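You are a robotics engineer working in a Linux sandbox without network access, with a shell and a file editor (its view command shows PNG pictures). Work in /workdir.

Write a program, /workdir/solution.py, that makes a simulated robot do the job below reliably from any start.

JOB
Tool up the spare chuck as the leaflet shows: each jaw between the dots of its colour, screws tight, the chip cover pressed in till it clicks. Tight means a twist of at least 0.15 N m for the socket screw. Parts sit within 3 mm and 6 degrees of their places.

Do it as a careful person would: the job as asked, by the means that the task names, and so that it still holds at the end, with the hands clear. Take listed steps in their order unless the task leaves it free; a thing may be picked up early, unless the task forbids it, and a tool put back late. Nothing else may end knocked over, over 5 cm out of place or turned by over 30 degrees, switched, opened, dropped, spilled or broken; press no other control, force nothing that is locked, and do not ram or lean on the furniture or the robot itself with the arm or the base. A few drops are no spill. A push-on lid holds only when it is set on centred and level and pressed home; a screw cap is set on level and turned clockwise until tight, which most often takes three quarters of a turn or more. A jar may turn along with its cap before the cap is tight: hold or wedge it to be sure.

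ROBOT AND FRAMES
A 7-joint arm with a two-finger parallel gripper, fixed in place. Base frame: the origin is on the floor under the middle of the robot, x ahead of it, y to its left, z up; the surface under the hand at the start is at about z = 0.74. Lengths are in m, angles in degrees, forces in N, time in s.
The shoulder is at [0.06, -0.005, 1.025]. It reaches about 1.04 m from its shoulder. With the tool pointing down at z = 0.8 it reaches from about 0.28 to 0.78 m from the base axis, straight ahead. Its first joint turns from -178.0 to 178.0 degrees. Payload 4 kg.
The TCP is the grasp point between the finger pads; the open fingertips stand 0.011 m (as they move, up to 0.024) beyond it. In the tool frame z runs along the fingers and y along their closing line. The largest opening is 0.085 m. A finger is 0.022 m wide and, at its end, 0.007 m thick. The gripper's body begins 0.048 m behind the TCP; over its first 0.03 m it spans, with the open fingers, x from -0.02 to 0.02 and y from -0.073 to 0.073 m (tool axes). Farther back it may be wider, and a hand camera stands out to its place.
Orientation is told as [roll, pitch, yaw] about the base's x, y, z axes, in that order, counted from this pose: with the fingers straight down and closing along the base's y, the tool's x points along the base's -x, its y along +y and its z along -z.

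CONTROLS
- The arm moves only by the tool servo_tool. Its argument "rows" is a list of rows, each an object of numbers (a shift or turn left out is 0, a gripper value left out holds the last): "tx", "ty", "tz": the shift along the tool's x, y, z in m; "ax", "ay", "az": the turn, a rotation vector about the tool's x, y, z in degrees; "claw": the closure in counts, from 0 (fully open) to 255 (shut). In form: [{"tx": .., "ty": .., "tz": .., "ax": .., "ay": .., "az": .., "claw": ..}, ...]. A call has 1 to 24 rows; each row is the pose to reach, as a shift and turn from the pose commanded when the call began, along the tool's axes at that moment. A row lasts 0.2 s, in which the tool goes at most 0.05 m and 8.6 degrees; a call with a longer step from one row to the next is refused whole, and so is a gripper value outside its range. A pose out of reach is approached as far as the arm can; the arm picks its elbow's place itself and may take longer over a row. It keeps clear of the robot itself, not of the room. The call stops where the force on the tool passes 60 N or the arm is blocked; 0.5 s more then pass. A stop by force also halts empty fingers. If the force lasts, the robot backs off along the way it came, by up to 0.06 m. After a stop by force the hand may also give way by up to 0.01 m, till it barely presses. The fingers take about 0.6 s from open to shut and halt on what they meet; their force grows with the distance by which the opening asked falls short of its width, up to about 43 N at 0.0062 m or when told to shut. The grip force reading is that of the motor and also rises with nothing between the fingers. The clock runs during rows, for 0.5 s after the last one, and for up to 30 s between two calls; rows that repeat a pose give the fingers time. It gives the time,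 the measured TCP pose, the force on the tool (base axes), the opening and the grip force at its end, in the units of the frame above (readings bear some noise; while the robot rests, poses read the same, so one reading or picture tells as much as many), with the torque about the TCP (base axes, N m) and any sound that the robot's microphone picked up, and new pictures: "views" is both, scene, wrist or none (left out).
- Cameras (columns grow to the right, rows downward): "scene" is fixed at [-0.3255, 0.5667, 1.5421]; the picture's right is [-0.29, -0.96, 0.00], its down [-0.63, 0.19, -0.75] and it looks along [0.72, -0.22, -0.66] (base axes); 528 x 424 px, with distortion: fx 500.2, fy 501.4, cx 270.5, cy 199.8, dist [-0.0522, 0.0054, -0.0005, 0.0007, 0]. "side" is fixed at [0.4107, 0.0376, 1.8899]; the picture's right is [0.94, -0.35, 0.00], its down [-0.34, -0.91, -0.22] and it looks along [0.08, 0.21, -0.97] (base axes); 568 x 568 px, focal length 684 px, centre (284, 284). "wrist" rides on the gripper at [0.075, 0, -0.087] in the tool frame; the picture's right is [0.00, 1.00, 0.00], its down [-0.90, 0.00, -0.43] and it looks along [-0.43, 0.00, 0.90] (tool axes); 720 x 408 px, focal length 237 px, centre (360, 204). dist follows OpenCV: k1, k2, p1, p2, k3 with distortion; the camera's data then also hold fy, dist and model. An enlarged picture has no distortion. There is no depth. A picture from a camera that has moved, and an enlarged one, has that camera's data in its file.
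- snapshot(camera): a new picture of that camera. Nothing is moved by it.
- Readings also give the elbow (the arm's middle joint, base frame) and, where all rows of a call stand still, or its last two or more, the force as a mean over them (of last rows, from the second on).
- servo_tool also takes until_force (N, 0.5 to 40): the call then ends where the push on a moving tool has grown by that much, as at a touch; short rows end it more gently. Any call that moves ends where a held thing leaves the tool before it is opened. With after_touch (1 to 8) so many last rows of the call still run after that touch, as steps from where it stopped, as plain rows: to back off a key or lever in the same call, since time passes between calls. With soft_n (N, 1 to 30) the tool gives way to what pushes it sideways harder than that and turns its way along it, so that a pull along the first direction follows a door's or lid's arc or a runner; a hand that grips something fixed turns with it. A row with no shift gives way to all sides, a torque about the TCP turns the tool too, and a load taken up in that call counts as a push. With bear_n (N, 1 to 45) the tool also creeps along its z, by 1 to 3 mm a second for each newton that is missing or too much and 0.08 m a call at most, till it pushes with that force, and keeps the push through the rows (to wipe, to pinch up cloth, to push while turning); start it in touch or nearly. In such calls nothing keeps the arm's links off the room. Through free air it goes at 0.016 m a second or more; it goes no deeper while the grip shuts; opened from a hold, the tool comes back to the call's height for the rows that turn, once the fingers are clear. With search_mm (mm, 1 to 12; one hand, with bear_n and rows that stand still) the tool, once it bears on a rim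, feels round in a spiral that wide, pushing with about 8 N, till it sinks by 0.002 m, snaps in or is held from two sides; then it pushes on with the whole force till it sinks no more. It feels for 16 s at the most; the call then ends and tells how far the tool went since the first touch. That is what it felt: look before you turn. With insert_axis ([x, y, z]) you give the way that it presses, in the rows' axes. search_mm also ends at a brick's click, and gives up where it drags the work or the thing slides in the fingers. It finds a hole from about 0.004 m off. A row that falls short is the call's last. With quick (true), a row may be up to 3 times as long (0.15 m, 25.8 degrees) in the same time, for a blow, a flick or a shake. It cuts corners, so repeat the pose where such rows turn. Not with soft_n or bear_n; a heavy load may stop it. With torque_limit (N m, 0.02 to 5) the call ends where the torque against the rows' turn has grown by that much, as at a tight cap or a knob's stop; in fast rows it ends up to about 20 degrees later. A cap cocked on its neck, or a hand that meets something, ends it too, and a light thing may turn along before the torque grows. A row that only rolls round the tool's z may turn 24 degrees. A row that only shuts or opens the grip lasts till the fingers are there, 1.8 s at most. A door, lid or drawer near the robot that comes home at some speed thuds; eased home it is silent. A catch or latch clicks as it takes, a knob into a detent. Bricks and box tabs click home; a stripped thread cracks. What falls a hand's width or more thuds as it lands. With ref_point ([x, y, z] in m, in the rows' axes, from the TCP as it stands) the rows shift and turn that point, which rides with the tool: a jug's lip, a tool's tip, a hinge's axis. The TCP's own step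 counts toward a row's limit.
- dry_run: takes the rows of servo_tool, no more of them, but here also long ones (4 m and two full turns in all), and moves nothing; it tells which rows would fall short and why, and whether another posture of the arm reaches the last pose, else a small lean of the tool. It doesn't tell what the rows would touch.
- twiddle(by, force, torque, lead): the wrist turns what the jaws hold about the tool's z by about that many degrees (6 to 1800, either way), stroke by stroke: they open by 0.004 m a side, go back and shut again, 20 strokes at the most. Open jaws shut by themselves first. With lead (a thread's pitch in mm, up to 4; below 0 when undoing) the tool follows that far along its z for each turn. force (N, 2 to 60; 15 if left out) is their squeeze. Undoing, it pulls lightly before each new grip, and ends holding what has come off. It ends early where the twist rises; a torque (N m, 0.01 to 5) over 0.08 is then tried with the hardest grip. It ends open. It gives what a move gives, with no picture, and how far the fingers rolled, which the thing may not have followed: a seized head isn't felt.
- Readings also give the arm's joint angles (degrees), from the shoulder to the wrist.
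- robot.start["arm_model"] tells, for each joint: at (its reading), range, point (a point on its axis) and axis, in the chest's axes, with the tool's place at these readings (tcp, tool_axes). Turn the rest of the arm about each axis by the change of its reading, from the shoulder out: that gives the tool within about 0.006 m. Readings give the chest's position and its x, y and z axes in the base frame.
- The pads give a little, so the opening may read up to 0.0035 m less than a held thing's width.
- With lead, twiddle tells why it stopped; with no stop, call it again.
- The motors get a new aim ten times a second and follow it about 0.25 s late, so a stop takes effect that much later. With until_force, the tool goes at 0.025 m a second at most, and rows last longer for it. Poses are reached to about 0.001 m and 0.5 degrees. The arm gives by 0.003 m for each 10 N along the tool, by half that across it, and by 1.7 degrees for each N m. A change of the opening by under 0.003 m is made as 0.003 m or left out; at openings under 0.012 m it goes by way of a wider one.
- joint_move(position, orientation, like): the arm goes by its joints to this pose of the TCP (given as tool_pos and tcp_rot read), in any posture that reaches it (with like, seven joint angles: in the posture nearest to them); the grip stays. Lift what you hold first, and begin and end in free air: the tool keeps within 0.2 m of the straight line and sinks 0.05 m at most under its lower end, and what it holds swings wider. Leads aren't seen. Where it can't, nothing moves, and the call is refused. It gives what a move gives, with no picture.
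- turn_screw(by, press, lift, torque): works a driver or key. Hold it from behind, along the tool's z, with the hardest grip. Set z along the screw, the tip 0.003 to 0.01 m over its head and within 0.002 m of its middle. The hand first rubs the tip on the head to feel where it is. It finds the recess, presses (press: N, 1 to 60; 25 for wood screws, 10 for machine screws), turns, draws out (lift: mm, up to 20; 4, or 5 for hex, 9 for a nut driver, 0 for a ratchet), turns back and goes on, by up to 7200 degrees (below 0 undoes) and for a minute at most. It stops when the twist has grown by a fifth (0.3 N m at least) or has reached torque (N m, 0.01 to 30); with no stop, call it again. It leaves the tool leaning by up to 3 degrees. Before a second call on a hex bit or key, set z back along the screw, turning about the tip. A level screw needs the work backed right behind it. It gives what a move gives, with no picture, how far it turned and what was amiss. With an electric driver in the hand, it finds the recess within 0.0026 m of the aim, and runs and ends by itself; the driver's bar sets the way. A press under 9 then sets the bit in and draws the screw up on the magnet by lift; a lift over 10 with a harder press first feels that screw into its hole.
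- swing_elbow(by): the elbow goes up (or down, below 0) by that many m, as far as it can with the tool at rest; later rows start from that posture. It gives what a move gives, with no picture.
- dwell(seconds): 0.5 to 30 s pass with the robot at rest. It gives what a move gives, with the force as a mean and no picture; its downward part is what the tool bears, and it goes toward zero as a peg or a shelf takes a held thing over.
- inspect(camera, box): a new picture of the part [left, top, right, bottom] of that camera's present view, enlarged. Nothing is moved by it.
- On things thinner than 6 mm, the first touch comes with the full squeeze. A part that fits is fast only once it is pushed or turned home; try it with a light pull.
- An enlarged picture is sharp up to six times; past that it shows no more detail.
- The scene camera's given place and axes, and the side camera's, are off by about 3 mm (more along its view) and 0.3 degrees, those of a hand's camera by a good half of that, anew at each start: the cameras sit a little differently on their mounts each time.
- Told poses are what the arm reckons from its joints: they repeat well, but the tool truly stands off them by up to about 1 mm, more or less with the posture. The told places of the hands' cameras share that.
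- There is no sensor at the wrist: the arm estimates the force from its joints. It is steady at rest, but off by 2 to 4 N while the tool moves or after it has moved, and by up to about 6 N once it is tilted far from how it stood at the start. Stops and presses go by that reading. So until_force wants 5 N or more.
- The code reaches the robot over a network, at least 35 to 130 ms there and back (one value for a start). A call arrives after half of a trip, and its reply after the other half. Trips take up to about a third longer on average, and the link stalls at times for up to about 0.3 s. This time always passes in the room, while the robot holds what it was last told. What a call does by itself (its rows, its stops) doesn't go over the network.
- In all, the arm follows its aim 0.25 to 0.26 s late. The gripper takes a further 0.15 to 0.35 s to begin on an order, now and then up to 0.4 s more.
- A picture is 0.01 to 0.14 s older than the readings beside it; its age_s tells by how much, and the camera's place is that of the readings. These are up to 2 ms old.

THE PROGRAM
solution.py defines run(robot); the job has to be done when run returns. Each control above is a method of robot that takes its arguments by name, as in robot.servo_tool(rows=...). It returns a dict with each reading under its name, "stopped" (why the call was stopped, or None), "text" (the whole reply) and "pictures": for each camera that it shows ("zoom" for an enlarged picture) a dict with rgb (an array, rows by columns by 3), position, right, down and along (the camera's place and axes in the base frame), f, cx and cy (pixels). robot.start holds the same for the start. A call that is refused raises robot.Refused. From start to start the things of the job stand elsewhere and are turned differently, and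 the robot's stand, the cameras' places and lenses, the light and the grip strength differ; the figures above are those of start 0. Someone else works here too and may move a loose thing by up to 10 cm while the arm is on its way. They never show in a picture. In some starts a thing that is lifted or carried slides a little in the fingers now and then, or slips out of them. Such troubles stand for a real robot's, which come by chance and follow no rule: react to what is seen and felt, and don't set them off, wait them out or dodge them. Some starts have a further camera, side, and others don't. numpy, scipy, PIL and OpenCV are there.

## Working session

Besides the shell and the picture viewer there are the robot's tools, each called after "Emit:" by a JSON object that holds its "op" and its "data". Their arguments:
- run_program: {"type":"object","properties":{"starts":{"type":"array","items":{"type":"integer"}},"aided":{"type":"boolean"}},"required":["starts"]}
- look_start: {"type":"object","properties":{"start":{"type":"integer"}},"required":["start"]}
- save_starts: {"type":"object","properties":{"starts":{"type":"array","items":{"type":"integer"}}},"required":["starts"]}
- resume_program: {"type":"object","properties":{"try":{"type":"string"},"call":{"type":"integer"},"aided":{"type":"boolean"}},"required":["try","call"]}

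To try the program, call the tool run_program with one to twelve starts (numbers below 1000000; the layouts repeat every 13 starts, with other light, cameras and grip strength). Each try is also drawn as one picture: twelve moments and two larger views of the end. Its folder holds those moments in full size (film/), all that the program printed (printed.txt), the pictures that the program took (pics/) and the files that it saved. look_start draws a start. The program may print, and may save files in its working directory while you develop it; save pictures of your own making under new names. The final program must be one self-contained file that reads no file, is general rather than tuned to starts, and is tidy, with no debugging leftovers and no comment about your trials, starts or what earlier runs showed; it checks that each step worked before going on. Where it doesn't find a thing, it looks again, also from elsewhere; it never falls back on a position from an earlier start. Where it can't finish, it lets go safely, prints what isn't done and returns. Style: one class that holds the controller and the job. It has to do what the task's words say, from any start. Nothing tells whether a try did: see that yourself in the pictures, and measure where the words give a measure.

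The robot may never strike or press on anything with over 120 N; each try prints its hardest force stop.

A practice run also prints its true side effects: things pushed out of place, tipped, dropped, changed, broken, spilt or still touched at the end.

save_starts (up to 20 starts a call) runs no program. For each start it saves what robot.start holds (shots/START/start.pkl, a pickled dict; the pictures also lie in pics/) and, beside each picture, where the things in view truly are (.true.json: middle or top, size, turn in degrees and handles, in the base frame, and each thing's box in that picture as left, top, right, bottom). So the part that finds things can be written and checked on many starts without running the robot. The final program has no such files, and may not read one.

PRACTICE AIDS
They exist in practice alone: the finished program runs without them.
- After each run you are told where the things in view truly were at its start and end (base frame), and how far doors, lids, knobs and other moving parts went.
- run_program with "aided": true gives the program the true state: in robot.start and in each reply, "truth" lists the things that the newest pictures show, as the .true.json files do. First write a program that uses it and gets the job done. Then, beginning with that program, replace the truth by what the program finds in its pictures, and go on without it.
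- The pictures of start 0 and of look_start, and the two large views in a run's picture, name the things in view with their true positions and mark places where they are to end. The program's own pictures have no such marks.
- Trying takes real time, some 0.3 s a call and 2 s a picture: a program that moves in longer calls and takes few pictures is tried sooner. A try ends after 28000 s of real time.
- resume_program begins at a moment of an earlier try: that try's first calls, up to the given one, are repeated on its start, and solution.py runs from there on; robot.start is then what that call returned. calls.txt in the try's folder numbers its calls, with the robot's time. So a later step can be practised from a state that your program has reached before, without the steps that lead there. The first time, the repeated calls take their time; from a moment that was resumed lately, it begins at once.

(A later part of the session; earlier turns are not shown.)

```bash
cd /workdir && cat src/f_hands.py src/g_job.py
```

```text
    # ------------------------------------------------------------ picking up

    def choose(self, step):
        """The grasp for the handiest loose part for a step; looks first for one that has gone missing."""
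        if step.kind in self.missing or not self.stock(step.kind):
            self.search(step.kind, self.missing.pop(step.kind, None))
        parts = sorted(self.stock(step.kind), key=lambda part: -part.score)[:4]
        if plan := self.best_plan(parts, step.at):
            return plan
        if parts:
            self.miss(parts[0], middle(parts[0]))
            raise RuntimeError("it cannot be taken as it lies")
        step.failures += 2
        raise RuntimeError("it was not found")

    def fetch(self, step):
        """Looks closely at a part, grips it and lifts it. Returns the pose to which it is to be brought."""
        plan = self.choose(step)
        for _ in range(4):
            part, point = plan.part, middle(plan.part)
            self.go(plan.tool @ pose((0, 0, -0.08)), plan.opening)
            if part.astray:
                return self.grip(plan)
            seen = [other for other in self.review([self.look(point, 0.055)]) if other.kind == step.kind]
            if all(norm(middle(other) - point) > 0.02 for other in seen):
                self.failed.append(plan.tool)
                self.miss(part, point)
                seen = []
            plan = self.best_plan(seen, step.at, point)
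            if plan is None:
                plan = self.choose(step)
                continue
            move = inv(self.tool) @ plan.tool
            if norm(middle(plan.part) - point) < 0.02 and norm(move[:2, 3]) < 0.02 and norm(turn_of(move)) < 25:
                return self.grip(plan)
        raise RuntimeError("it could not be seen well enough to take it")

    def grip(self, plan):
        """Comes down on a part, with a last look on the way, shuts the fingers on it and lifts it."""
        part, above = plan.part, plan.tool @ pose((0, 0, -0.065))
        hold = inv(plan.tool) @ part.at
        self.follow([above], opening=plan.opening)
        self.follow([plan.tool @ pose((0, 0, -0.03))], 0.005, until_force=12)
        view = self.look(middle(part), part.form.radius + 0.012)
        blockers = self.obstacles(but=part)
        at, share = self.fit([view], part.form, part.at, (1, 1, 0, 0, 0, 2), blockers=blockers)
        if share < 0.15 or self.colour_share([view], part, at, blockers) < 0.3:
            self.back_out(plan, above, "it is no longer where it was")
        self.follow([at @ inv(hold)], 0.005, until_force=12)
        if self.tool[2, 3] - (at @ inv(hold))[2, 3] > 0.003:
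            self.back_out(plan, above, "the fingers do not get round it")
        self.ease()
        if not -0.0045 < self.set_fingers(0) - plan.width < 0.0025:
            self.back_out(plan, above, "the fingers did not get hold of it")
        part.hold = shifted(hold, (inv(self.tool) @ at - hold)[:3, 3] * (1, 0, 1))
        part.at, part.width, part.spot = at, plan.width, plan.spot
        self.held = part
        self.loose = [other for other in self.loose if other is not part]
        self.follow([shifted(self.tool, 0.035 * UP)], 0.012)
        self.check_hold()
        return plan.place

    def back_out(self, plan, above, reason):
        """Gives a pick up."""
        self.set_fingers(plan.opening)
        self.follow([above])
        self.failed.append(plan.tool)
        self.miss(plan.part, middle(plan.part))
        raise RuntimeError(reason)

    def check_hold(self):
        """Raises if the held part has left the fingers, and notes where to look for it."""
        if self.held is not None and self.reply["opening"] < self.held.width - 0.0055:
            self.miss(self.held, self.tool[:3, 3])
            self.held = None
            raise RuntimeError("it slipped out of the fingers")

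    # ------------------------------------------------------------ putting in

    def measure_hold(self):
        """Sees how the held part really sits in the fingers: as it was taken, or slid down in them."""
        part, blockers = self.held, self.obstacles(loose=False)
        at = self.tool @ part.hold
        view = self.look(apply(at, part.form.middle), 0.7 * part.form.radius + 0.016)
        x, _, z = -(UP + at[:3, :3] @ part.at[2, :3]) @ self.tool[:3, :3]  # the mean of down then and now
        axes, fits = self.tool @ pose(apply(part.hold, part.spot), pitch=heading((z, x))), []
        for slide, doubt in ((0, 0), (0.0025, 0.04), (0.005, 0.06)):
            shift = slide * axes[:3, 2]
            slid, share = self.fit([view], part.form, shifted(at, shift), (0.45, 0.3, 0.9, 0.5, 1.5, 0.5),
                                   shifted(axes, shift), blockers)
            fits.append((slid, share - doubt))
        at, share = max(fits, key=lambda fit: fit[1])
        if share > 0.2:
            part.hold = inv(self.tool) @ at

    def measure_seat(self, place):
        """A seat in the chuck or the holder as the camera sees it from here, which takes the arm's errors out."""
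        part = self.held
        form, at, slack = CHUCK, self.chuck, (0.7, 0.7, 0.2, 0, 0, 0.2)
        if not self.on_chuck(place):
            form, at, slack = HOLDER, next(at for form, at in self.fixtures if form is HOLDER), (2, 2, 0, 0, 0, 1)
        view = self.look(place[:3, 3] + 0.01 * UP, 0.06)
        blockers = [(other.form, other.at) for other in self.fitted()] + [(part.form, self.tool @ part.hold)]
        seen, share = self.fit([view], form, at, slack, pose(place[:3, 3]), blockers)
        return seen @ inv(at) @ place if share > 0.2 else place

    def aim(self, place):
        """The tool pose at which the held part is let go at a place; a round part keeps its turn."""
        part = self.held
        if KINDS[part.kind].same is ANY_YAW:
            place = place @ pose(yaw=turn_of(inv(place) @ self.tool @ part.hold)[2])
        return shifted(place @ inv(part.hold), UP * self.release_room(part, place, part.hold, part.width)[1])

    def is_down(self, place, drop):
        """Whether the held part has come down to where it may be let go."""
        part = self.held
        self.check_hold()
        if (self.tool @ part.hold - place)[2, 3] > drop + 0.003:
            self.measure_hold()
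        slack = 0.004 if part.form is COVER else 0.003
        return (self.tool @ part.hold - place)[2, 3] < max(drop + slack, KINDS[part.kind].drop * MM)

    def lower(self, place, drop):
        """Lowers the held part till it is down or catches; true if it is down."""
        self.ease()
        self.follow([shifted(self.tool, ((place - self.tool @ self.held.hold)[2, 3] + drop) * UP)], 0.004, until_force=8)
        return self.is_down(place, drop)

    def insert(self, place):
        """Brings the held part over its seat and slides it in, feeling for the hole if it catches."""
        part = self.held
        stroke = KINDS[part.kind].stroke * MM
        self.go(shifted(place @ inv(part.hold), (stroke + 0.018) * UP))
        self.measure_hold()
        place = self.measure_seat(place)
        goal = self.aim(place)
        drop = (goal @ part.hold - place)[2, 3]
        above, tip = shifted(goal, (stroke - drop + 0.003) * UP), part.hold[:3, 3].copy()
        self.align(above, tip)
        if self.lower(place, drop) or self.lower(place, drop):
            return
        if lean(self.tool) < 20:
            for _ in range(2):
                self.ease()
                self.bear(10, search_mm=4)
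                if self.is_down(place, drop):
                    return
        else:  # the arm's own search goes by a force reading that is poor with the hand tilted
            for radius, turn in product((1.2, 2.4), (0, 180, 60, 240, 120, 300)):
                self.follow([shifted(self.tool, (above - self.tool)[2, 3] * UP)])
                self.align(shifted(above, radius * MM * along(turn + 25 * radius)), tip)
                if self.lower(place, drop):
                    return
        raise RuntimeError("it does not go in")

    def set_down(self, place):
        """Puts the held part on the bench or into the holder, to take it anew."""
        if self.held.form is SCREW and self.holder_hole(place[:3, 3], 2 * MM) is not None:
            self.insert(place)
        else:
            self.go(shifted(place @ inv(self.held.hold), 0.025 * UP))
            self.measure_hold()
            goal = self.aim(place)
            self.follow([shifted(goal, 0.008 * UP)])
            self.follow([shifted(self.tool, (goal - self.tool)[2, 3] * UP)], 0.003, until_force=6)
            self.check_hold()
        part = self.let_go()
        part.at, part.astray = place, self.on_chuck(place)
        self.loose.append(part)

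    def press_home(self):
        """Presses the held cover down until it clicks."""
        for force in (30, 36, 42):
            heard = self.bear(force, 15)["text"]
            if "snap" in heard or "click" in heard:
                return
        raise RuntimeError("it did not click")

    def let_go(self):
        """Opens the fingers a little and lifts them off the part, which is returned."""
        part, self.held = self.held, None
        self.ease()
        self.set_fingers(part.width + 0.005)
        self.follow([shifted(self.tool, 0.04 * UP)], 0.015)
        return part

    def fit_part(self, step):
        """Takes a part of the step's kind, puts it into its seat and sees that it sits."""
        for _ in range(4):
            place = self.fetch(step)
            if self.on_chuck(place):
                break
            self.set_down(place)
        else:
            raise RuntimeError("it could not be brought into a handy position")
        self.insert(place)
        if step.form is COVER:
            self.press_home()
        self.let_go()
        if not self.sits(step):
            self.miss(step, middle(step))
            raise RuntimeError("it does not sit in its place")
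        step.placed = True

    # ------------------------------------------------------------ tightening

    def work_head(self, grip, *moves):
        """One call round a screw's head. A move is an angle to turn to, or "open" or "shut" for the fingers."""
        angles, claws = [], {}
        for move in moves:
            if move in ("open", "shut"):
                claws[len(angles)] = claw(HEAD_ROOM if move == "open" else 0)
                angles.append(grip.angle)
            else:
                angles += list(np.linspace(grip.angle, move, int(abs(move - grip.angle) / 20) + 2)[1:])
                grip.angle = move
        poses = [grip.axis @ pose(grip.height * MM * UP, yaw=angle) @ grip.hand for angle in angles]
        if self.send(poses, claws, self.commanded, quick=True)["stopped"] and self.reply["opening"] > 0.005:
            raise RuntimeError("turning was stopped: " + self.reply["stopped"])
        return self.reply["ft_torque"][2]

    def twist(self, grip, height):
        """The most twist that a screw's head meets in a stroke; a mean over several, as the reading is rough."""
        self.work_head(grip, "open")
        grip.height, twists = height, []
        for _ in range(6):
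            idle = self.work_head(grip, "open", SWING)
            stroke = [self.work_head(grip, "shut", 45 - SWING)]
            stroke += [self.work_head(grip, rest - SWING) for rest in (30, 15, 0)]
            if self.reply["opening"] < 0.005:  # the fingers have slid off the head
                return 0.0
            twists.append(np.array(stroke) - idle)
        return np.mean(twists, 0).max()

    def tighten(self, screw):
        """Runs a screw down with the fingers, in short strokes beside the jaw's step, until it is tight."""
        grip = Record(axis=screw.station @ pose((0.066, 0, 0.028 + fingertip(0.013))), height=2.2, angle=0)
        grip.hand = min((pose((0.0045, 0, 0), yaw=yaw) @ TOOL_DOWN for yaw in (0, 180)),
                        key=lambda hand: abs(self.joints(grip.axis @ hand)[0][0, 6]))
        tool = shifted(grip.axis @ grip.hand, grip.height * MM * UP)
        self.go(shifted(tool, 0.03 * UP), HEAD_ROOM + 0.002)
        self.align(shifted(tool, 0.016 * UP), inv(grip.hand)[:3, 3])
        self.follow([shifted(self.tool, UP * (tool - self.tool)[2, 3])], 0.004, until_force=12)
        if (self.tool - tool)[2, 3] > 0.002:
            raise RuntimeError("the fingers do not get round the screw's head")
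        self.commanded = tool
        for _ in range(13):
            self.work_head(grip, *["open", SWING, "shut", -SWING] * 3)
        screw.doubtful = not any(self.twist(grip, height) >= TIGHT + margin for height, margin in TWIST_TRIES)
        self.work_head(grip, "open", 0)
        self.follow([shifted(self.tool, 0.035 * UP)], 0.015)
        if not self.sits(screw, [THREAD]):
            raise RuntimeError("the screw's head does not lie on the jaw")

    # ------------------------------------------------------------ checking and searching

    def fitted(self):
        return [step for step in self.steps if step.placed]

    def stock(self, kind):
        return [part for part in self.loose if part.kind == kind]

    def miss(self, part, point):
        """Notes that a part has to be looked for round a point."""
        self.loose = [other for other in self.loose if other is not part]
        self.missing[part.kind] = point.copy()

    def shows(self, step, views, depths=None):
        """Whether these pictures show a step's part in its seat; a screw may be just entered or run down."""
        blockers = [(CHUCK, self.chuck)] + [(other.form, other.at) for other in self.fitted() if other is not step]
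        for depth in depths or ([0, THREAD] if step.form is SCREW else [0]):
            seat = shifted(step.at, -depth * UP)
            at, share = self.fit(views, step.form, seat, (1.2, 1.2, 0, 0, 0, 1.5), blockers=blockers)
            if (share > 0.2 and norm(apply(at - seat, step.form.middle)) < 0.002
                    and self.colour_share(views, step, at, blockers) > 0.8):
                return True
        return False

    def sits(self, step, depths=None):
        """Looks from above, if need be from several sides, whether a step's part is in its seat."""
        yaw = self.yaw()
        for turn in (0, 70, -70):
            self.view_from(middle(step), 0.1, yaw + turn, 0.01)
            if self.shows(step, [self.look(middle(step), 0.7 * step.form.radius + 0.018)], depths):
                return True
        return False

    def audit(self):
        """Checks that all that was fitted still sits, and whether the part in hand has fallen into its seat."""
        views = self.circle_chuck()
        for step in self.steps:
            covered = step.form is KEY and any(jaw.form is JAW and jaw.station is step.station for jaw in self.fitted())
            if step.placed and not covered and not self.shows(step, views) and not self.sits(step):
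                step.placed = step.done = False
                self.miss(step, middle(step))
        step = next((step for step in self.steps if not step.done), None)
        if step and not step.placed and step.form is not COVER and self.shows(step, views) and self.sits(step):
            step.placed = True
            self.missing.pop(step.kind, None)

    def lacking(self, kind):
        """How many parts of a kind are still needed beyond those whose place is known."""
        return sum(step.kind == kind and not step.placed for step in self.steps) - len(self.stock(kind))

    def comb(self, enough):
        """Sweeps the bench again, on one arc after another, until enough is found."""
        centre = heading(self.chuck[:3, 3] - self.shoulder)
        for radius in (0.5, 0.62, 0.43):
            if not enough():
                self.review(self.sweep(centre + np.arange(-64, 65, 16) + 80 * (0.58 - radius), radius))

    def search(self, kind, point):
        """Looks for a part of this kind: round the point where it was last, on the chuck and all over the bench."""
        target = max(0, self.lacking(kind) - 1)
        looks = [self.circle_chuck]
        if point is not None:
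            looks.insert(int(norm((point - self.chuck[:3, 3])[:2]) < 0.12), lambda: self.circle_point(point))
        for take in looks:
            views = take()
            self.review(views)
            if self.lacking(kind) > target:
                self.hunt(kind, views)
            if self.lacking(kind) <= target:
                return
        self.comb(lambda: self.lacking(kind) <= target)

    def hunt(self, kind, views):
        pass

    # ------------------------------------------------------------ the job

    def list_steps(self):
        """The parts to fit, in the leaflet's order; of three alike, the one with the farthest seat comes first."""
        stations = {colour: self.chuck @ pose(yaw=angle) for colour, angle in self.stations.items()}
        groups = [[("chip cover", "chip cover", self.chuck)]]
        groups += [[(f"{word} ({colour})", f"{colour} jaw" if word == "jaw" else word, station)
                    for colour, station in stations.items()] for word in ("jaw key", "jaw", "screw", "stop post")]
        for group in groups:
            steps = [Record(name=name, kind=kind, form=KINDS[kind].form, station=station, placed=False, done=False,
                            doubtful=False, at=station @ KINDS[kind].seat, failures=0) for name, kind, station in group]
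            self.steps += sorted(steps, key=lambda step: -norm(step.at[:3, 3] - self.shoulder))

    def do(self, step):
        if not step.placed:
            self.fit_part(step)
        if step.form is SCREW:
            self.tighten(step)
        step.done = True

    def get_clear(self):
        """Frees the hand: lowers a held part onto what is under it, lets go and rises."""
        if self.held is not None:
            self.follow([shifted(self.tool, UP * (self.bench - self.tool[2, 3]))], 0.005, until_force=8)
            self.miss(self.held, self.tool[:3, 3])
            self.let_go()
        elif self.reply["grip_force"] > 10:
            self.set_fingers(self.reply["opening"] + 0.007)
        self.follow([self.within_reach(shifted(self.tool, 0.03 * UP))], 0.015)

    def recover(self):
        """After a mishap: puts a held part back, gets the hand clear and checks the chuck if it was near."""
        near = self.steps and norm((self.tool - self.chuck)[:2, 3]) < 0.15
        if self.held is not None:
            try:
                self.follow([self.within_reach(shifted(self.tool, 0.03 * UP))], 0.012)
                self.check_hold()
                self.set_down(self.held.at)
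            except RuntimeError as trouble:
                print(f"putting it back: {trouble}")
        self.get_clear()
        if near:
            self.audit()

    def work(self):
        """Does the steps in order, each again if it goes wrong, and checks the whole at the end."""
        start, check = (Record(name=name, failures=0) for name in ("finding the chuck", "the last check"))
        step, troubled, checked = start, False, False
        while step.failures < 9 and not checked:
            try:
                if troubled:
                    self.recover()
                    troubled = False
                step = next((step for step in self.steps if not step.done), check if self.steps else start)
                if step is start:
                    self.survey()
                    self.list_steps()
                    self.comb(lambda: max(map(self.lacking, KINDS)) <= 0)
                elif step is check:
                    self.audit()
                    checked = all(step.done for step in self.steps)
                    check.failures += 3
                else:
                    self.do(step)
            except (RuntimeError, self.robot.Refused) as trouble:
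                print(f"{step.name}: {trouble}")
                step.failures, troubled = step.failures + 1, True
        self.get_clear()
        undone = [step.name for step in self.steps if not step.done] if self.steps else [start.name]
        undone += [f"{step.name} is in, but was not felt to be tight" for step in self.steps if step.doubtful]
        print("Not done: " + ", ".join(undone) if undone else "The chuck is tooled up.")


def run(robot):
    ChuckSetter(robot).work()
```

```bash
cd /workdir && cat src/z_dev.py build.py off.py t12.py t13.py
```

```text
# ================================================================ development layer
import sys, pickle, time, traceback, os
np.set_printoptions(precision=4, suppress=True, linewidth=200)
DEV = __DEV__
FORMS = {id(v): k for k, v in list(globals().items()) if isinstance(v, Record) and hasattr(v, "planes")}


class Spy:
    def __init__(self, robot):
        self.inner, self.start, self.Refused, self.n, self.t = robot, robot.start, robot.Refused, DEV.get("call", 0), 0.0
        self.truth = robot.start.get("truth", [])
        self.log = open("trace.txt", "w", buffering=1)
        self.peak = 0

    def __getattr__(self, name):
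        def call(**kw):
            self.n += 1
            try:
                r = getattr(self.inner, name)(**kw)
            except self.Refused as e:
                print(self.n, name, "REFUSED", e, file=self.log)
                raise
            self.t = r.get("time", self.t)
            if r.get("truth"):
                self.truth = r["truth"]
            short = {k: (len(v) if k == "rows" else v) for k, v in kw.items() if k not in ("insert_axis", "like")}
            extra = [l for l in r.get("text", "").split("\n") if not l.startswith(("time", "tool_pos", "tcp_rot", "wrist_force", "ft_torque", "opening", "grip_force", "joint", "elbow", "chest", "truth"))]
            print(self.n, name, short, "t", r.get("time"), np.round(r.get("tool_pos", []), 4), np.round(r.get("tcp_rot", []), 1), "F", r.get("wrist_force"), "Tz", r.get("ft_torque", [0, 0, 0])[2], "op", r.get("opening"), "g", r.get("grip_force"), "STOP " + str(r["stopped"]) if r.get("stopped") else "", " ".join(extra)[:200] if name != "inspect" else "", "q", np.round(r.get("joint angles", [])).astype(int), file=self.log)
            return r
        return call


def short(a):
    if isinstance(a, np.ndarray):
        if a.shape == (4, 4):
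            return "<%s %s>" % (np.round(a[:3, 3], 4), np.round(Rotation.from_matrix(a[:3, :3]).as_euler("xyz", degrees=True), 1))
        return str(np.round(a, 4))
    if isinstance(a, Record):
        if hasattr(a, "planes"):
            return FORMS.get(id(a), "?")
        if hasattr(a, "name"):
            return a.name
        if hasattr(a, "kind"):
            return "%s@%s/l%d/s%.2f" % (a.kind, np.round(middle(a), 4), lean(a.at), getattr(a, "score", 0))
        if hasattr(a, "tool") and hasattr(a, "part"):
            return "plan(%s cost %.0f tilt %.0f open %.3f tool %s)" % (short(a.part), a.cost, lean(a.tool), a.opening, short(a.tool))
        return "view"
    if isinstance(a, (list, tuple)):
        return "[" + ", ".join(short(x) for x in a) + "]"
    return "%.3f" % a if isinstance(a, (float, np.floating)) else str(a)


class Dev(ChuckSetter):
    depth = 0

    def say(self, *a):
        print("%4d %6.1f %s" % (self.robot.n, self.robot.t, "  " * self.depth), *a)

    def picture(self, box):
        reply = self.robot.inspect(camera="wrist", box=[int(side) for side in box])
        pic = reply["pictures"]["zoom"]
        view = self.develop(pic, self.tool, self.reply["opening"])
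        view.rgb, view.n = pic["rgb"], self.robot.n
        small = {k: v for k, v in pic.items() if k != "rgb"}
        small["png"] = cv2.imencode(".png", pic["rgb"])[1]
        with open("views.pkl", "ab") as f:
            pickle.dump(dict(n=view.n, pic=small, tool=self.tool, opening=self.reply["opening"], mount=self.mount, truth=self.robot.truth,
                             who=[fr.name for fr in traceback.extract_stack() if fr.name != "outer"][-6:-1], state=self.state()), f)
        return view

    def draw(self, view, things, tag, blockers=()):
        im = view.rgb[..., ::-1].copy()
        for form, at in things:
            for u, w in self.project(view, self.outline(view, form, at, blockers)[0]):
                cv2.circle(im, (int(u * 16), int(w * 16)), 14, (0, 255, 0), -1, cv2.LINE_AA, 4)
        os.makedirs("ov", exist_ok=True)
        cv2.imwrite("ov/%04d_%s.jpg" % (view.n, tag), im)

    def fit(self, views, form, guess, slack, axes=None, blockers=(), calibrate=False):
        at, share = super().fit(views, form, guess, slack, axes, blockers, calibrate)
        who = sys._getframe(1).f_code.co_name
        if who not in ("confirm", "<listcomp>", "best_fit", "spot_chuck"):
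            ax = pose(apply(guess, form.middle)) if axes is None else axes
            move = inv(ax) @ at @ inv(guess) @ ax
            self.say("fit", who, FORMS.get(id(form)), "share %.2f" % share, "mm", np.round(move[:3, 3] * 1000, 2), "deg", np.round(turn_of(move), 2))
            if who != "hunt": self.draw(views[0], [(form, at)], who + "_" + FORMS.get(id(form), ""), blockers)
        return at, share

    def detect(self, view):
        parts = super().detect(view)
        self.draw(view, [(p.form, p.at) for p in parts], "detect")
        return parts

    def state(self):
        def pack(p):
            return None if p is None else dict(vars(p), form=FORMS[id(p.form)])
        d = {k: v for k, v in vars(self).items() if k not in ("robot", "reply", "tool", "depth", "bare_views")}
        d["bare"] = [v.n for v in self.bare_views]
        for k in ("steps", "loose"):
            d[k] = [pack(p) for p in d[k]]
        d["held"] = pack(d["held"])
        d["fixtures"] = [(FORMS[id(f)], at) for f, at in d["fixtures"]]
        return d

    def restore(self, d):
        def unpack(p):
            return None if p is None else Record(**dict(p, form=globals()[p["form"]]))
        d = dict(d)
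        d.pop("bare")
        for k in ("steps", "loose"):
            d[k] = [unpack(p) for p in d[k]]
        d["held"] = unpack(d["held"])
        d["fixtures"] = [(globals()[f], at) for f, at in d["fixtures"]]
        vars(self).update(d)
        for e in pickle.loads(DEV["bare"]) if DEV.get("bare") else []:
            self.bare_views.append(self.develop(dict(e["pic"], rgb=cv2.imdecode(e["pic"]["png"], 1)), e["tool"], e["opening"]))
            self.bare_views[-1].n = e["n"]

    def do(self, step):
        with open("states.pkl", "ab") as f:
            pickle.dump((self.robot.n, step.name, self.state()), f)
        return super().do(step)

    def colour_share(self, *a):
        share = super().colour_share(*a)
        self.say("colour %.2f" % share)
        return share

    if DEV.get("notight"):
        def tighten(self, screw, *a):
            pass


def traced(name):
    inner = getattr(Dev, name)

    def outer(self, *a, **k):
        self.say(">", name, *[short(x) for x in a if not callable(x)][:3])
        self.depth += 1
        t0 = time.process_time()
        try:
            r = inner(self, *a, **k)
        except Exception as e:
            self.depth -= 1
            self.say("! FAIL", name, repr(e))
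            raise
        self.depth -= 1
        if r is not None:
            self.say("<", name, short(r)[:900], "cpu %.1f" % (time.process_time() - t0))
        return r
    setattr(Dev, name, outer)


for _n in __TRACED__:
    if hasattr(Dev, _n):
        traced(_n)


def run(robot):
    real = sys.stdout
    sys.stdout = open("out.txt", "w", buffering=1)
    try:
        job = Dev(Spy(robot))
        if DEV.get("state"):
            job.restore(pickle.loads(DEV["state"]))
        exec(DEV.get("code", "job.work()"), dict(globals(), job=job))
        print("END", job.robot.n, job.robot.t)
    except BaseException:
        traceback.print_exc(file=sys.stdout)
    sys.stdout = real
    lines = open("out.txt").read().split("\n")
    print("\n".join(l[:150] for l in lines if l and not l[:4].strip().isdigit())[-700:])
"""build.py final | dev [notight] [code=...] [state=runs/X:call]"""
import sys,pickle
def records(path):
    with open(path,'rb') as f:
        while True:
            try: yield pickle.load(f)
            except EOFError: return
if __name__=='__main__':
    src=''.join(open(f'/workdir/src/{f}.py').read() for f in 'a_geometry b_kinds c_vision d_motion e_plan f_hands g_job'.split())
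    if sys.argv[1]=='dev':
        D={}
        for a in sys.argv[2:]:
            k,_,v=a.partition('='); D[k]=v or True
        if 'codefile' in D: D['code']=open(D.pop('codefile')).read()
        if 'state' in D:
            run,call=D['state'].split(':'); D['call']=int(call)
            st=[s for n,name,s in records(run+'/states.pkl') if n<=int(call)][-1]; D['state']=pickle.dumps(st)
            if 'bare' in D:
                import cv2
                B=[e for e in records((run if D['bare'] is True else D['bare'])+'/views.pkl') if e['n'] in st['bare']]
                D['bare']=pickle.dumps([dict(n=e['n'],tool=e['tool'],opening=e['opening'],pic=dict(e['pic'],png=cv2.imencode('.jpg',cv2.imdecode(e['pic']['png'],1),[1,96])[1])) for e in B])
        T='survey review choose grip insert press_home let_go sits do tighten recover set_down search audit hunt twist shows'.split()
        src+=open('/workdir/src/z_dev.py').read().replace('__DEV__',repr(D)).replace('__TRACED__',repr(T))
    compile(src,'s','exec'); open('/workdir/solution.py','w').write(src); print(len(src.split('\n')),'lines')
import pickle,sys,time,numpy as np,cv2
from mont import mont
np.set_printoptions(precision=3,suppress=True,linewidth=200)
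def load(files='a_geometry b_kinds c_vision d_motion e_plan f_hands g_job'):
    g={}; exec(compile(''.join(open(f'/workdir/src/{f}.py').read() for f in files.split()),'prog','exec'),g); return g
globals().update(load())
def blank():
    s=ChuckSetter.__new__(ChuckSetter); s.mount=CAMERA_MOUNT; s.wood=np.array([.28,-.38,4.75]); s.bench=BENCH; s.chuck=None; s.fixtures=[]; s.steps=[]; s.loose=[]; s.shoulder=np.array([.06,0,1.025]); return s
def viewof(s,e,opening=.085):
    T=np.eye(4); T[:3,:3]=e['R']; T[:3,3]=e['p']; v=s.develop(e['pic'],T,opening); v.rgb=e['pic']['rgb']; return v
def overlay(s,v,things,blockers=(),k=1):
    im=cv2.resize(v.rgb[...,::-1],None,fx=k,fy=k,interpolation=cv2.INTER_CUBIC).copy()
    for f,at in things:
        for u,w in (s.project(v,s.outline(v,f,at,blockers)[0])+.5)*k-.5: cv2.circle(im,(int(u*16),int(w*16)),12,(0,255,0),-1,cv2.LINE_AA,4)
    return im
NAME={'jaw key':'jaw key','top jaw':'jaw','stop post':'stop post','socket screw':'screw','chip cover':'chip cover'}
from build import records
S0=pickle.load(open('/workdir/shots/0/start.pkl','rb'))
class R0: start=S0
def replay(run,call=10**9):
    """A controller in the state of the last step begun at or before the call, and the run's pictures by call number."""
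    import glob
    run=glob.glob(f'/workdir/runs/{run}')[0]
    return restore([x for n,_,x in records(run+'/states.pkl') if n<=call][-1]),{e['n']:e for e in records(run+'/views.pkl')}
def restore(d):
    s=ChuckSetter(R0); d=dict(d)
    un=lambda p: None if p is None else Record(**dict(p,form=globals()[p['form']]))
    for k in ('steps','loose'): d[k]=[un(p) for p in d[k]]
    d['held']=un(d['held']); d['fixtures']=[(globals()[f],at) for f,at in d['fixtures']]; vars(s).update(d)
    return s
def vw(s,e):
    pic=dict(e['pic'],rgb=cv2.imdecode(e['pic']['png'],1)); v=s.develop(pic,e['tool'],e['opening']); v.rgb=pic['rgb']; return v
PAL=dict(red=(0,0,255),orange=(0,128,255),blue=(255,0,0),yellow=(0,255,255),dark=(60,0,60),grey=(200,200,200),wood=(40,80,120),paper=(255,255,255))
def masks(v):
    im=np.zeros_like(v.rgb); im[:]=(0,90,0)
    for c in ('wood','paper','grey','dark','red','orange','blue','yellow'): im[v.colours[c]]=PAL[c]
    return im
def show(ps): return [(p.kind,middle(p).round(4).tolist(),round(lean(p.at)),round(p.match,2),round(p.share,2)) for p in ps]
# planner coverage: every kind in every rest, at random places
from off import *
import glob
rng=np.random.default_rng(int(sys.argv[1])); only=sys.argv[3:] 
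runs=sorted(glob.glob('runs/028*'))[:11]
def chain(s,p,step):
    out=[]
    for hop in range(4):
        t0=time.time(); pl=s.best_plan([p],step.at); dt=time.time()-t0
        if not pl: return out+['NOPLAN(%.0fs)'%dt]
        hold=inv(pl.tool)@p.at; goal=pl.place@inv(hold); drop=s.release_room(p,pl.place,hold,pl.width)[1]
        out.append('c%d w%d t%d/%d d%d%s'%(pl.cost,pl.width*1e3,lean(pl.tool),lean(goal),drop*1e3,' %.0fs'%dt if dt>8 else ''))
        if s.on_chuck(pl.place): return out
        p.at=pl.place
    return out+['LOOP']
for kind,traits in KINDS.items():
    if kind in('blue jaw','yellow jaw') or (only and kind.split()[-1] not in only): continue
    for rest in traits.rests:
        for k in range(int(sys.argv[2])):
            while True:
                d=runs[rng.integers(len(runs))]
                S=[x for n,name,x in records(d+'/states.pkl') if [q for q in x['steps'] if q['name']==name][0]['kind']==kind]
                if S: break
            s=restore(S[rng.integers(len(S))]); step=next(x for x in s.steps if not x.done)
            s.loose=[q for q in s.loose if q.kind!=kind]; s.failed=[]
            while True:
                r=rng.uniform(.112,.14) if k%2 else rng.uniform(.14,.3); xy=s.chuck[:3,3]+r*along(rng.uniform(0,360)); xy[2]=s.bench
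                at=pose(xy,yaw=rng.uniform(0,360))@resting(traits.form,*rest)
                if .4<norm(xy[:2]-s.shoulder[:2])<.8 and min(distance(f,apply(inv(a),apply(at,traits.form.points))).min() for f,a in s.obstacles())>.001: break
            p=Record(kind=kind,form=traits.form,at=at,score=1.5,astray=False); s.loose.append(p)
            s.tool=pose(xy+.2*UP)@TOOL_DOWN; s.reply=dict(s.reply); s.reply['joint angles']=s.joints(s.tool)[0][0]
            print(kind,rest,d[-3:],'r %.3f R %.2f'%(r,norm(xy[:2]-s.shoulder[:2])),chain(s,p,step),flush=True)
from off import *
s,V=replay('028_start403',575); step=next(x for x in s.steps if not x.done)
s.tool=pose((.4,.3,1))@TOOL_DOWN
def margins(p,tool,w,z):
    q=apply(inv(tool)@p.at,(0,0,z*MM)); return (fingertip(w)-q[2])/MM,(PAD-abs(q[0]))/MM
G=KINDS['screw'].grips
for first in (G[0],(None,14,(0,0,23),(0,0,30.6),(7.6,5.5)),(None,14,(0,0,23),(0,0,30),(7,5)),(None,14,(0,0,22),(0,0,31),(8,5.5))):
    KINDS['screw'].grips=(first,)+G[1:]
    p=Record(kind='screw',form=SCREW,at=pose((.4,.3,.74),yaw=30)@resting(SCREW,0,83),score=1)
    print(first); seen=set()
    for c,t,w,sp in sorted(s.grasps(p),key=lambda g:g[0]):
        hold=inv(t)@p.at
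        if abs(w-.014)<1e-4 and abs(t[2,1])<.01 and hold[2,2]<-.45:
            key=(round(lean(t)),round(hold[2,3]*1e4))
            if key in seen: continue
            seen.add(key)
            print('  tilt %d cost %.0f ledge end %.1f side %.1f'%(lean(t),c,*margins(p,t,w,25.7)),'drop',[s.release_room(p,step.at@pose(yaw=y),hold,w) for y in (0,)][0],s.release_room(p,step.at@pose(yaw=180),hold,w))
```

```bash
cd /workdir && cat sl.py && python3 sl.py 2>&1 | tail -50
```

```text
import sys,glob,re,numpy as np
from build import records
for d in sorted(sum((glob.glob(f'/workdir/runs/{a}*') for a in sys.argv[1:]),[])):
    try: O=open(d+'/out.txt').read().split('\n')
    except: continue
    T={int(l.split()[0]):l for l in open(d+'/trace.txt')}
    V=None; last=None
    for i,l in enumerate(O):
        if '< grip' in l: last=l
        if '> grip' in l: g=l
        if 'FAIL do' in l and 'slipped' in l:
            n=int(l.split()[0])
            if V is None: V=[(e['n'],e['truth'],e['state']['chuck']) for e in records(d+'/views.pkl')]
            pos=np.array(re.search(r't [\d.]+ \[([^\]]*)\]',T[n]).group(1).split(),float)
            kind=re.search(r'plan\(([a-z ]+)@\[([^\]]*)\]',g); p0=np.array(kind.group(2).split(),float)
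            before=[t for m,tr,c in V if m<n for t in tr]; c=[c for m,tr,c in V if m<n][-1][:3,3]
            new=[t for m,tr,_ in V if n<m<n+40 for t in tr if kind.group(1).split()[-1] in t['name'] and 'hex' not in t['name'] and not any(b['name']==t['name'] and np.allclose(b['centre'],t['centre'],atol=.002) for b in before)]
            t=new[0] if new else None
            print(d[-12:],n,kind.group(1),'dt %.1f'%(float(l.split()[1])-float(g.split()[1])),'from pick %.2f chuck %.2f z %.2f'%(np.linalg.norm((pos-p0)[:2]),np.linalg.norm((pos-c)[:2]),pos[2]),'->',t and (t['centre'],t.get('tilt'),'r %.3f'%np.linalg.norm((np.array(t['centre'])-c)[:2])))
```

View /workdir/start0/pics/000_side.png

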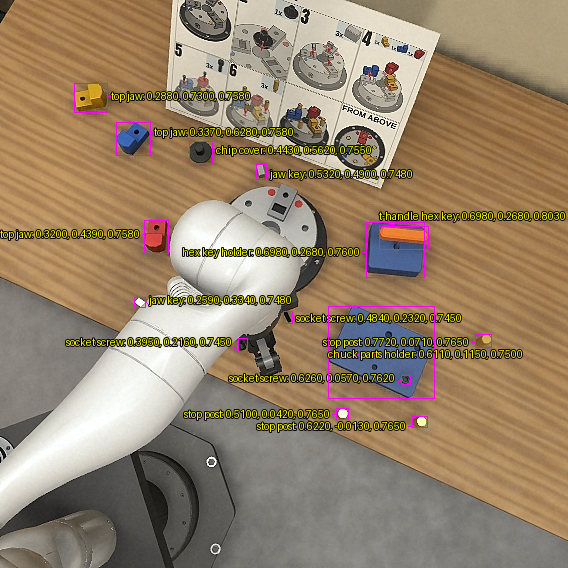

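```bash
cd /workdir && ls runs | cut -d_ -f1 | uniq -c | tr '\n' ' '; python3 sl.py 01 02 2>&1 | tail -50
```

```text
      1 002       1 003       1 005       1 006      12 007       1 008       1 009       1 010       1 011       1 012      12 013       1 014       1 015       1 016      12 017       1 018       1 019      12 020       1 021       1 022       1 023       1 024       1 025      12 026       1 027      12 028 Traceback (most recent call last):
  File "/workdir/sl.py", line 6, in <module>
    T={int(l.split()[0]):l for l in open(d+'/trace.txt')}
                                    ~~~~^^^^^^^^^^^^^^^^
FileNotFoundError: [Errno 2] No such file or directory: '/workdir/runs/010_start0/trace.txt'
```

```bash
cd /workdir && python3 sl.py 013 017 020 026 028 2>&1 | tail -50
```

```text
s/017_start0 64 jaw key dt 11.3 from pick 0.14 chuck 0.06 z 0.89 -> ([0.352, 0.357, 0.748], 0, 'r 0.150')
/017_start10 81 jaw key dt 8.7 from pick 0.00 chuck 0.33 z 0.81 -> ([0.336, 0.285, 0.746], 90, 'r 0.314')
/017_start11 156 yellow jaw dt 13.3 from pick 0.05 chuck 0.27 z 0.92 -> ([0.285, 0.483, 0.758], 0, 'r 0.298')
/017_start11 380 screw dt 9.0 from pick 0.03 chuck 0.22 z 0.80 -> ([0.463, 0.134, 0.745], 82, 'r 0.205')
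/017_start12 97 jaw key dt 10.6 from pick 0.06 chuck 0.30 z 0.89 -> ([0.289, 0.239, 0.748], 0, 'r 0.324')
/017_start12 177 yellow jaw dt 10.5 from pick 0.07 chuck 0.31 z 0.84 -> ([0.309, 0.259, 0.758], 0, 'r 0.309')
/017_start12 1096 stop post dt 10.3 from pick 0.03 chuck 0.16 z 0.91 -> ([0.761, 0.048, 0.748], 90, 'r 0.204')
s/017_start4 57 chip cover dt 10.1 from pick 0.00 chuck 0.29 z 0.89 -> ([0.548, 0.092, 0.755], 0, 'r 0.295')
s/017_start4 146 jaw key dt 10.7 from pick 0.07 chuck 0.26 z 0.89 -> ([0.385, 0.068, 0.748], 0, 'r 0.296')
s/017_start8 183 blue jaw dt 11.3 from pick 0.01 chuck 0.20 z 0.89 -> ([0.651, 0.031, 0.755], 90, 'r 0.231')
020_start202 154 yellow jaw dt 10.5 from pick 0.01 chuck 0.30 z 0.81 -> ([0.656, 0.168, 0.865], 0, 'r 0.053')
020_start205 83 jaw key dt 8.8 from pick 0.00 chuck 0.33 z 0.81 -> ([0.31, 0.306, 0.746], 90, 'r 0.345')
020_start205 361 screw dt 23.9 from pick 0.25 chuck 0.09 z 0.87 -> ([0.58, 0.236, 0.836], 0, 'r 0.066')
020_start205 446 stop post dt 10.7 from pick 0.00 chuck 0.33 z 0.92 -> ([0.711, -0.083, 0.748], 90, 'r 0.310')
020_start206 38 chip cover dt 8.5 from pick 0.00 chuck 0.24 z 0.82 -> ([0.541, 0.565, 0.755], 0, 'r 0.240')
020_start207 136 red jaw dt 9.2 from pick 0.01 chuck 0.22 z 0.81 -> ([0.392, 0.209, 0.758], 0, 'r 0.218')
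020_start210 58 jaw key dt 9.0 from pick 0.00 chuck 0.17 z 0.81 -> ([0.413, 0.599, 0.75], 90, 'r 0.176')
020_start210 136 jaw key dt 10.8 from pick 0.00 chuck 0.14 z 0.89 -> ([0.322, 0.441, 0.846], 0, 'r 0.040')
020_start210 521 stop post dt 10.6 from pick 0.00 chuck 0.11 z 0.93 -> ([0.492, 0.552, 0.748], 90, 'r 0.179')
026_start301 36 chip cover dt 9.1 from pick 0.00 chuck 0.23 z 0.82 -> ([0.361, 0.431, 0.843], 0, 'r 0.000')
026_start301 1243 stop post dt 9.2 from pick 0.00 chuck 0.18 z 0.83 -> ([0.284, 0.295, 0.748], 90, 'r 0.156')
026_start305 1496 screw dt 18.3 from pick 0.18 chuck 0.09 z 0.89 -> ([0.371, -0.129, 0.745], 83, 'r 0.156')
026_start308 61 jaw key dt 11.3 from pick 0.04 chuck 0.19 z 0.89 -> ([0.601, 0.318, 0.846], 0, 'r 0.039')
026_start308 466 stop post dt 9.3 from pick 0.00 chuck 0.16 z 0.83 -> ([0.56, 0.109, 0.748], 90, 'r 0.181')
028_start400 101 jaw key dt 10.9 from pick 0.00 chuck 0.21 z 0.89 -> None
028_start400 135 jaw key dt 8.9 from pick 0.00 chuck 0.31 z 0.81 -> None
028_start402 103 jaw key dt 12.5 from pick 0.23 chuck 0.13 z 0.89 -> None
028_start402 450 stop post dt 8.7 from pick 0.00 chuck 0.23 z 0.83 -> None
028_start409 63 jaw key dt 13.2 from pick 0.25 chuck 0.20 z 0.89 -> None
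028_start409 147 red jaw dt 12.0 from pick 0.01 chuck 0.16 z 0.89 -> None
028_start411 63 jaw key dt 11.2 from pick 0.01 chuck 0.12 z 0.81 -> None
```

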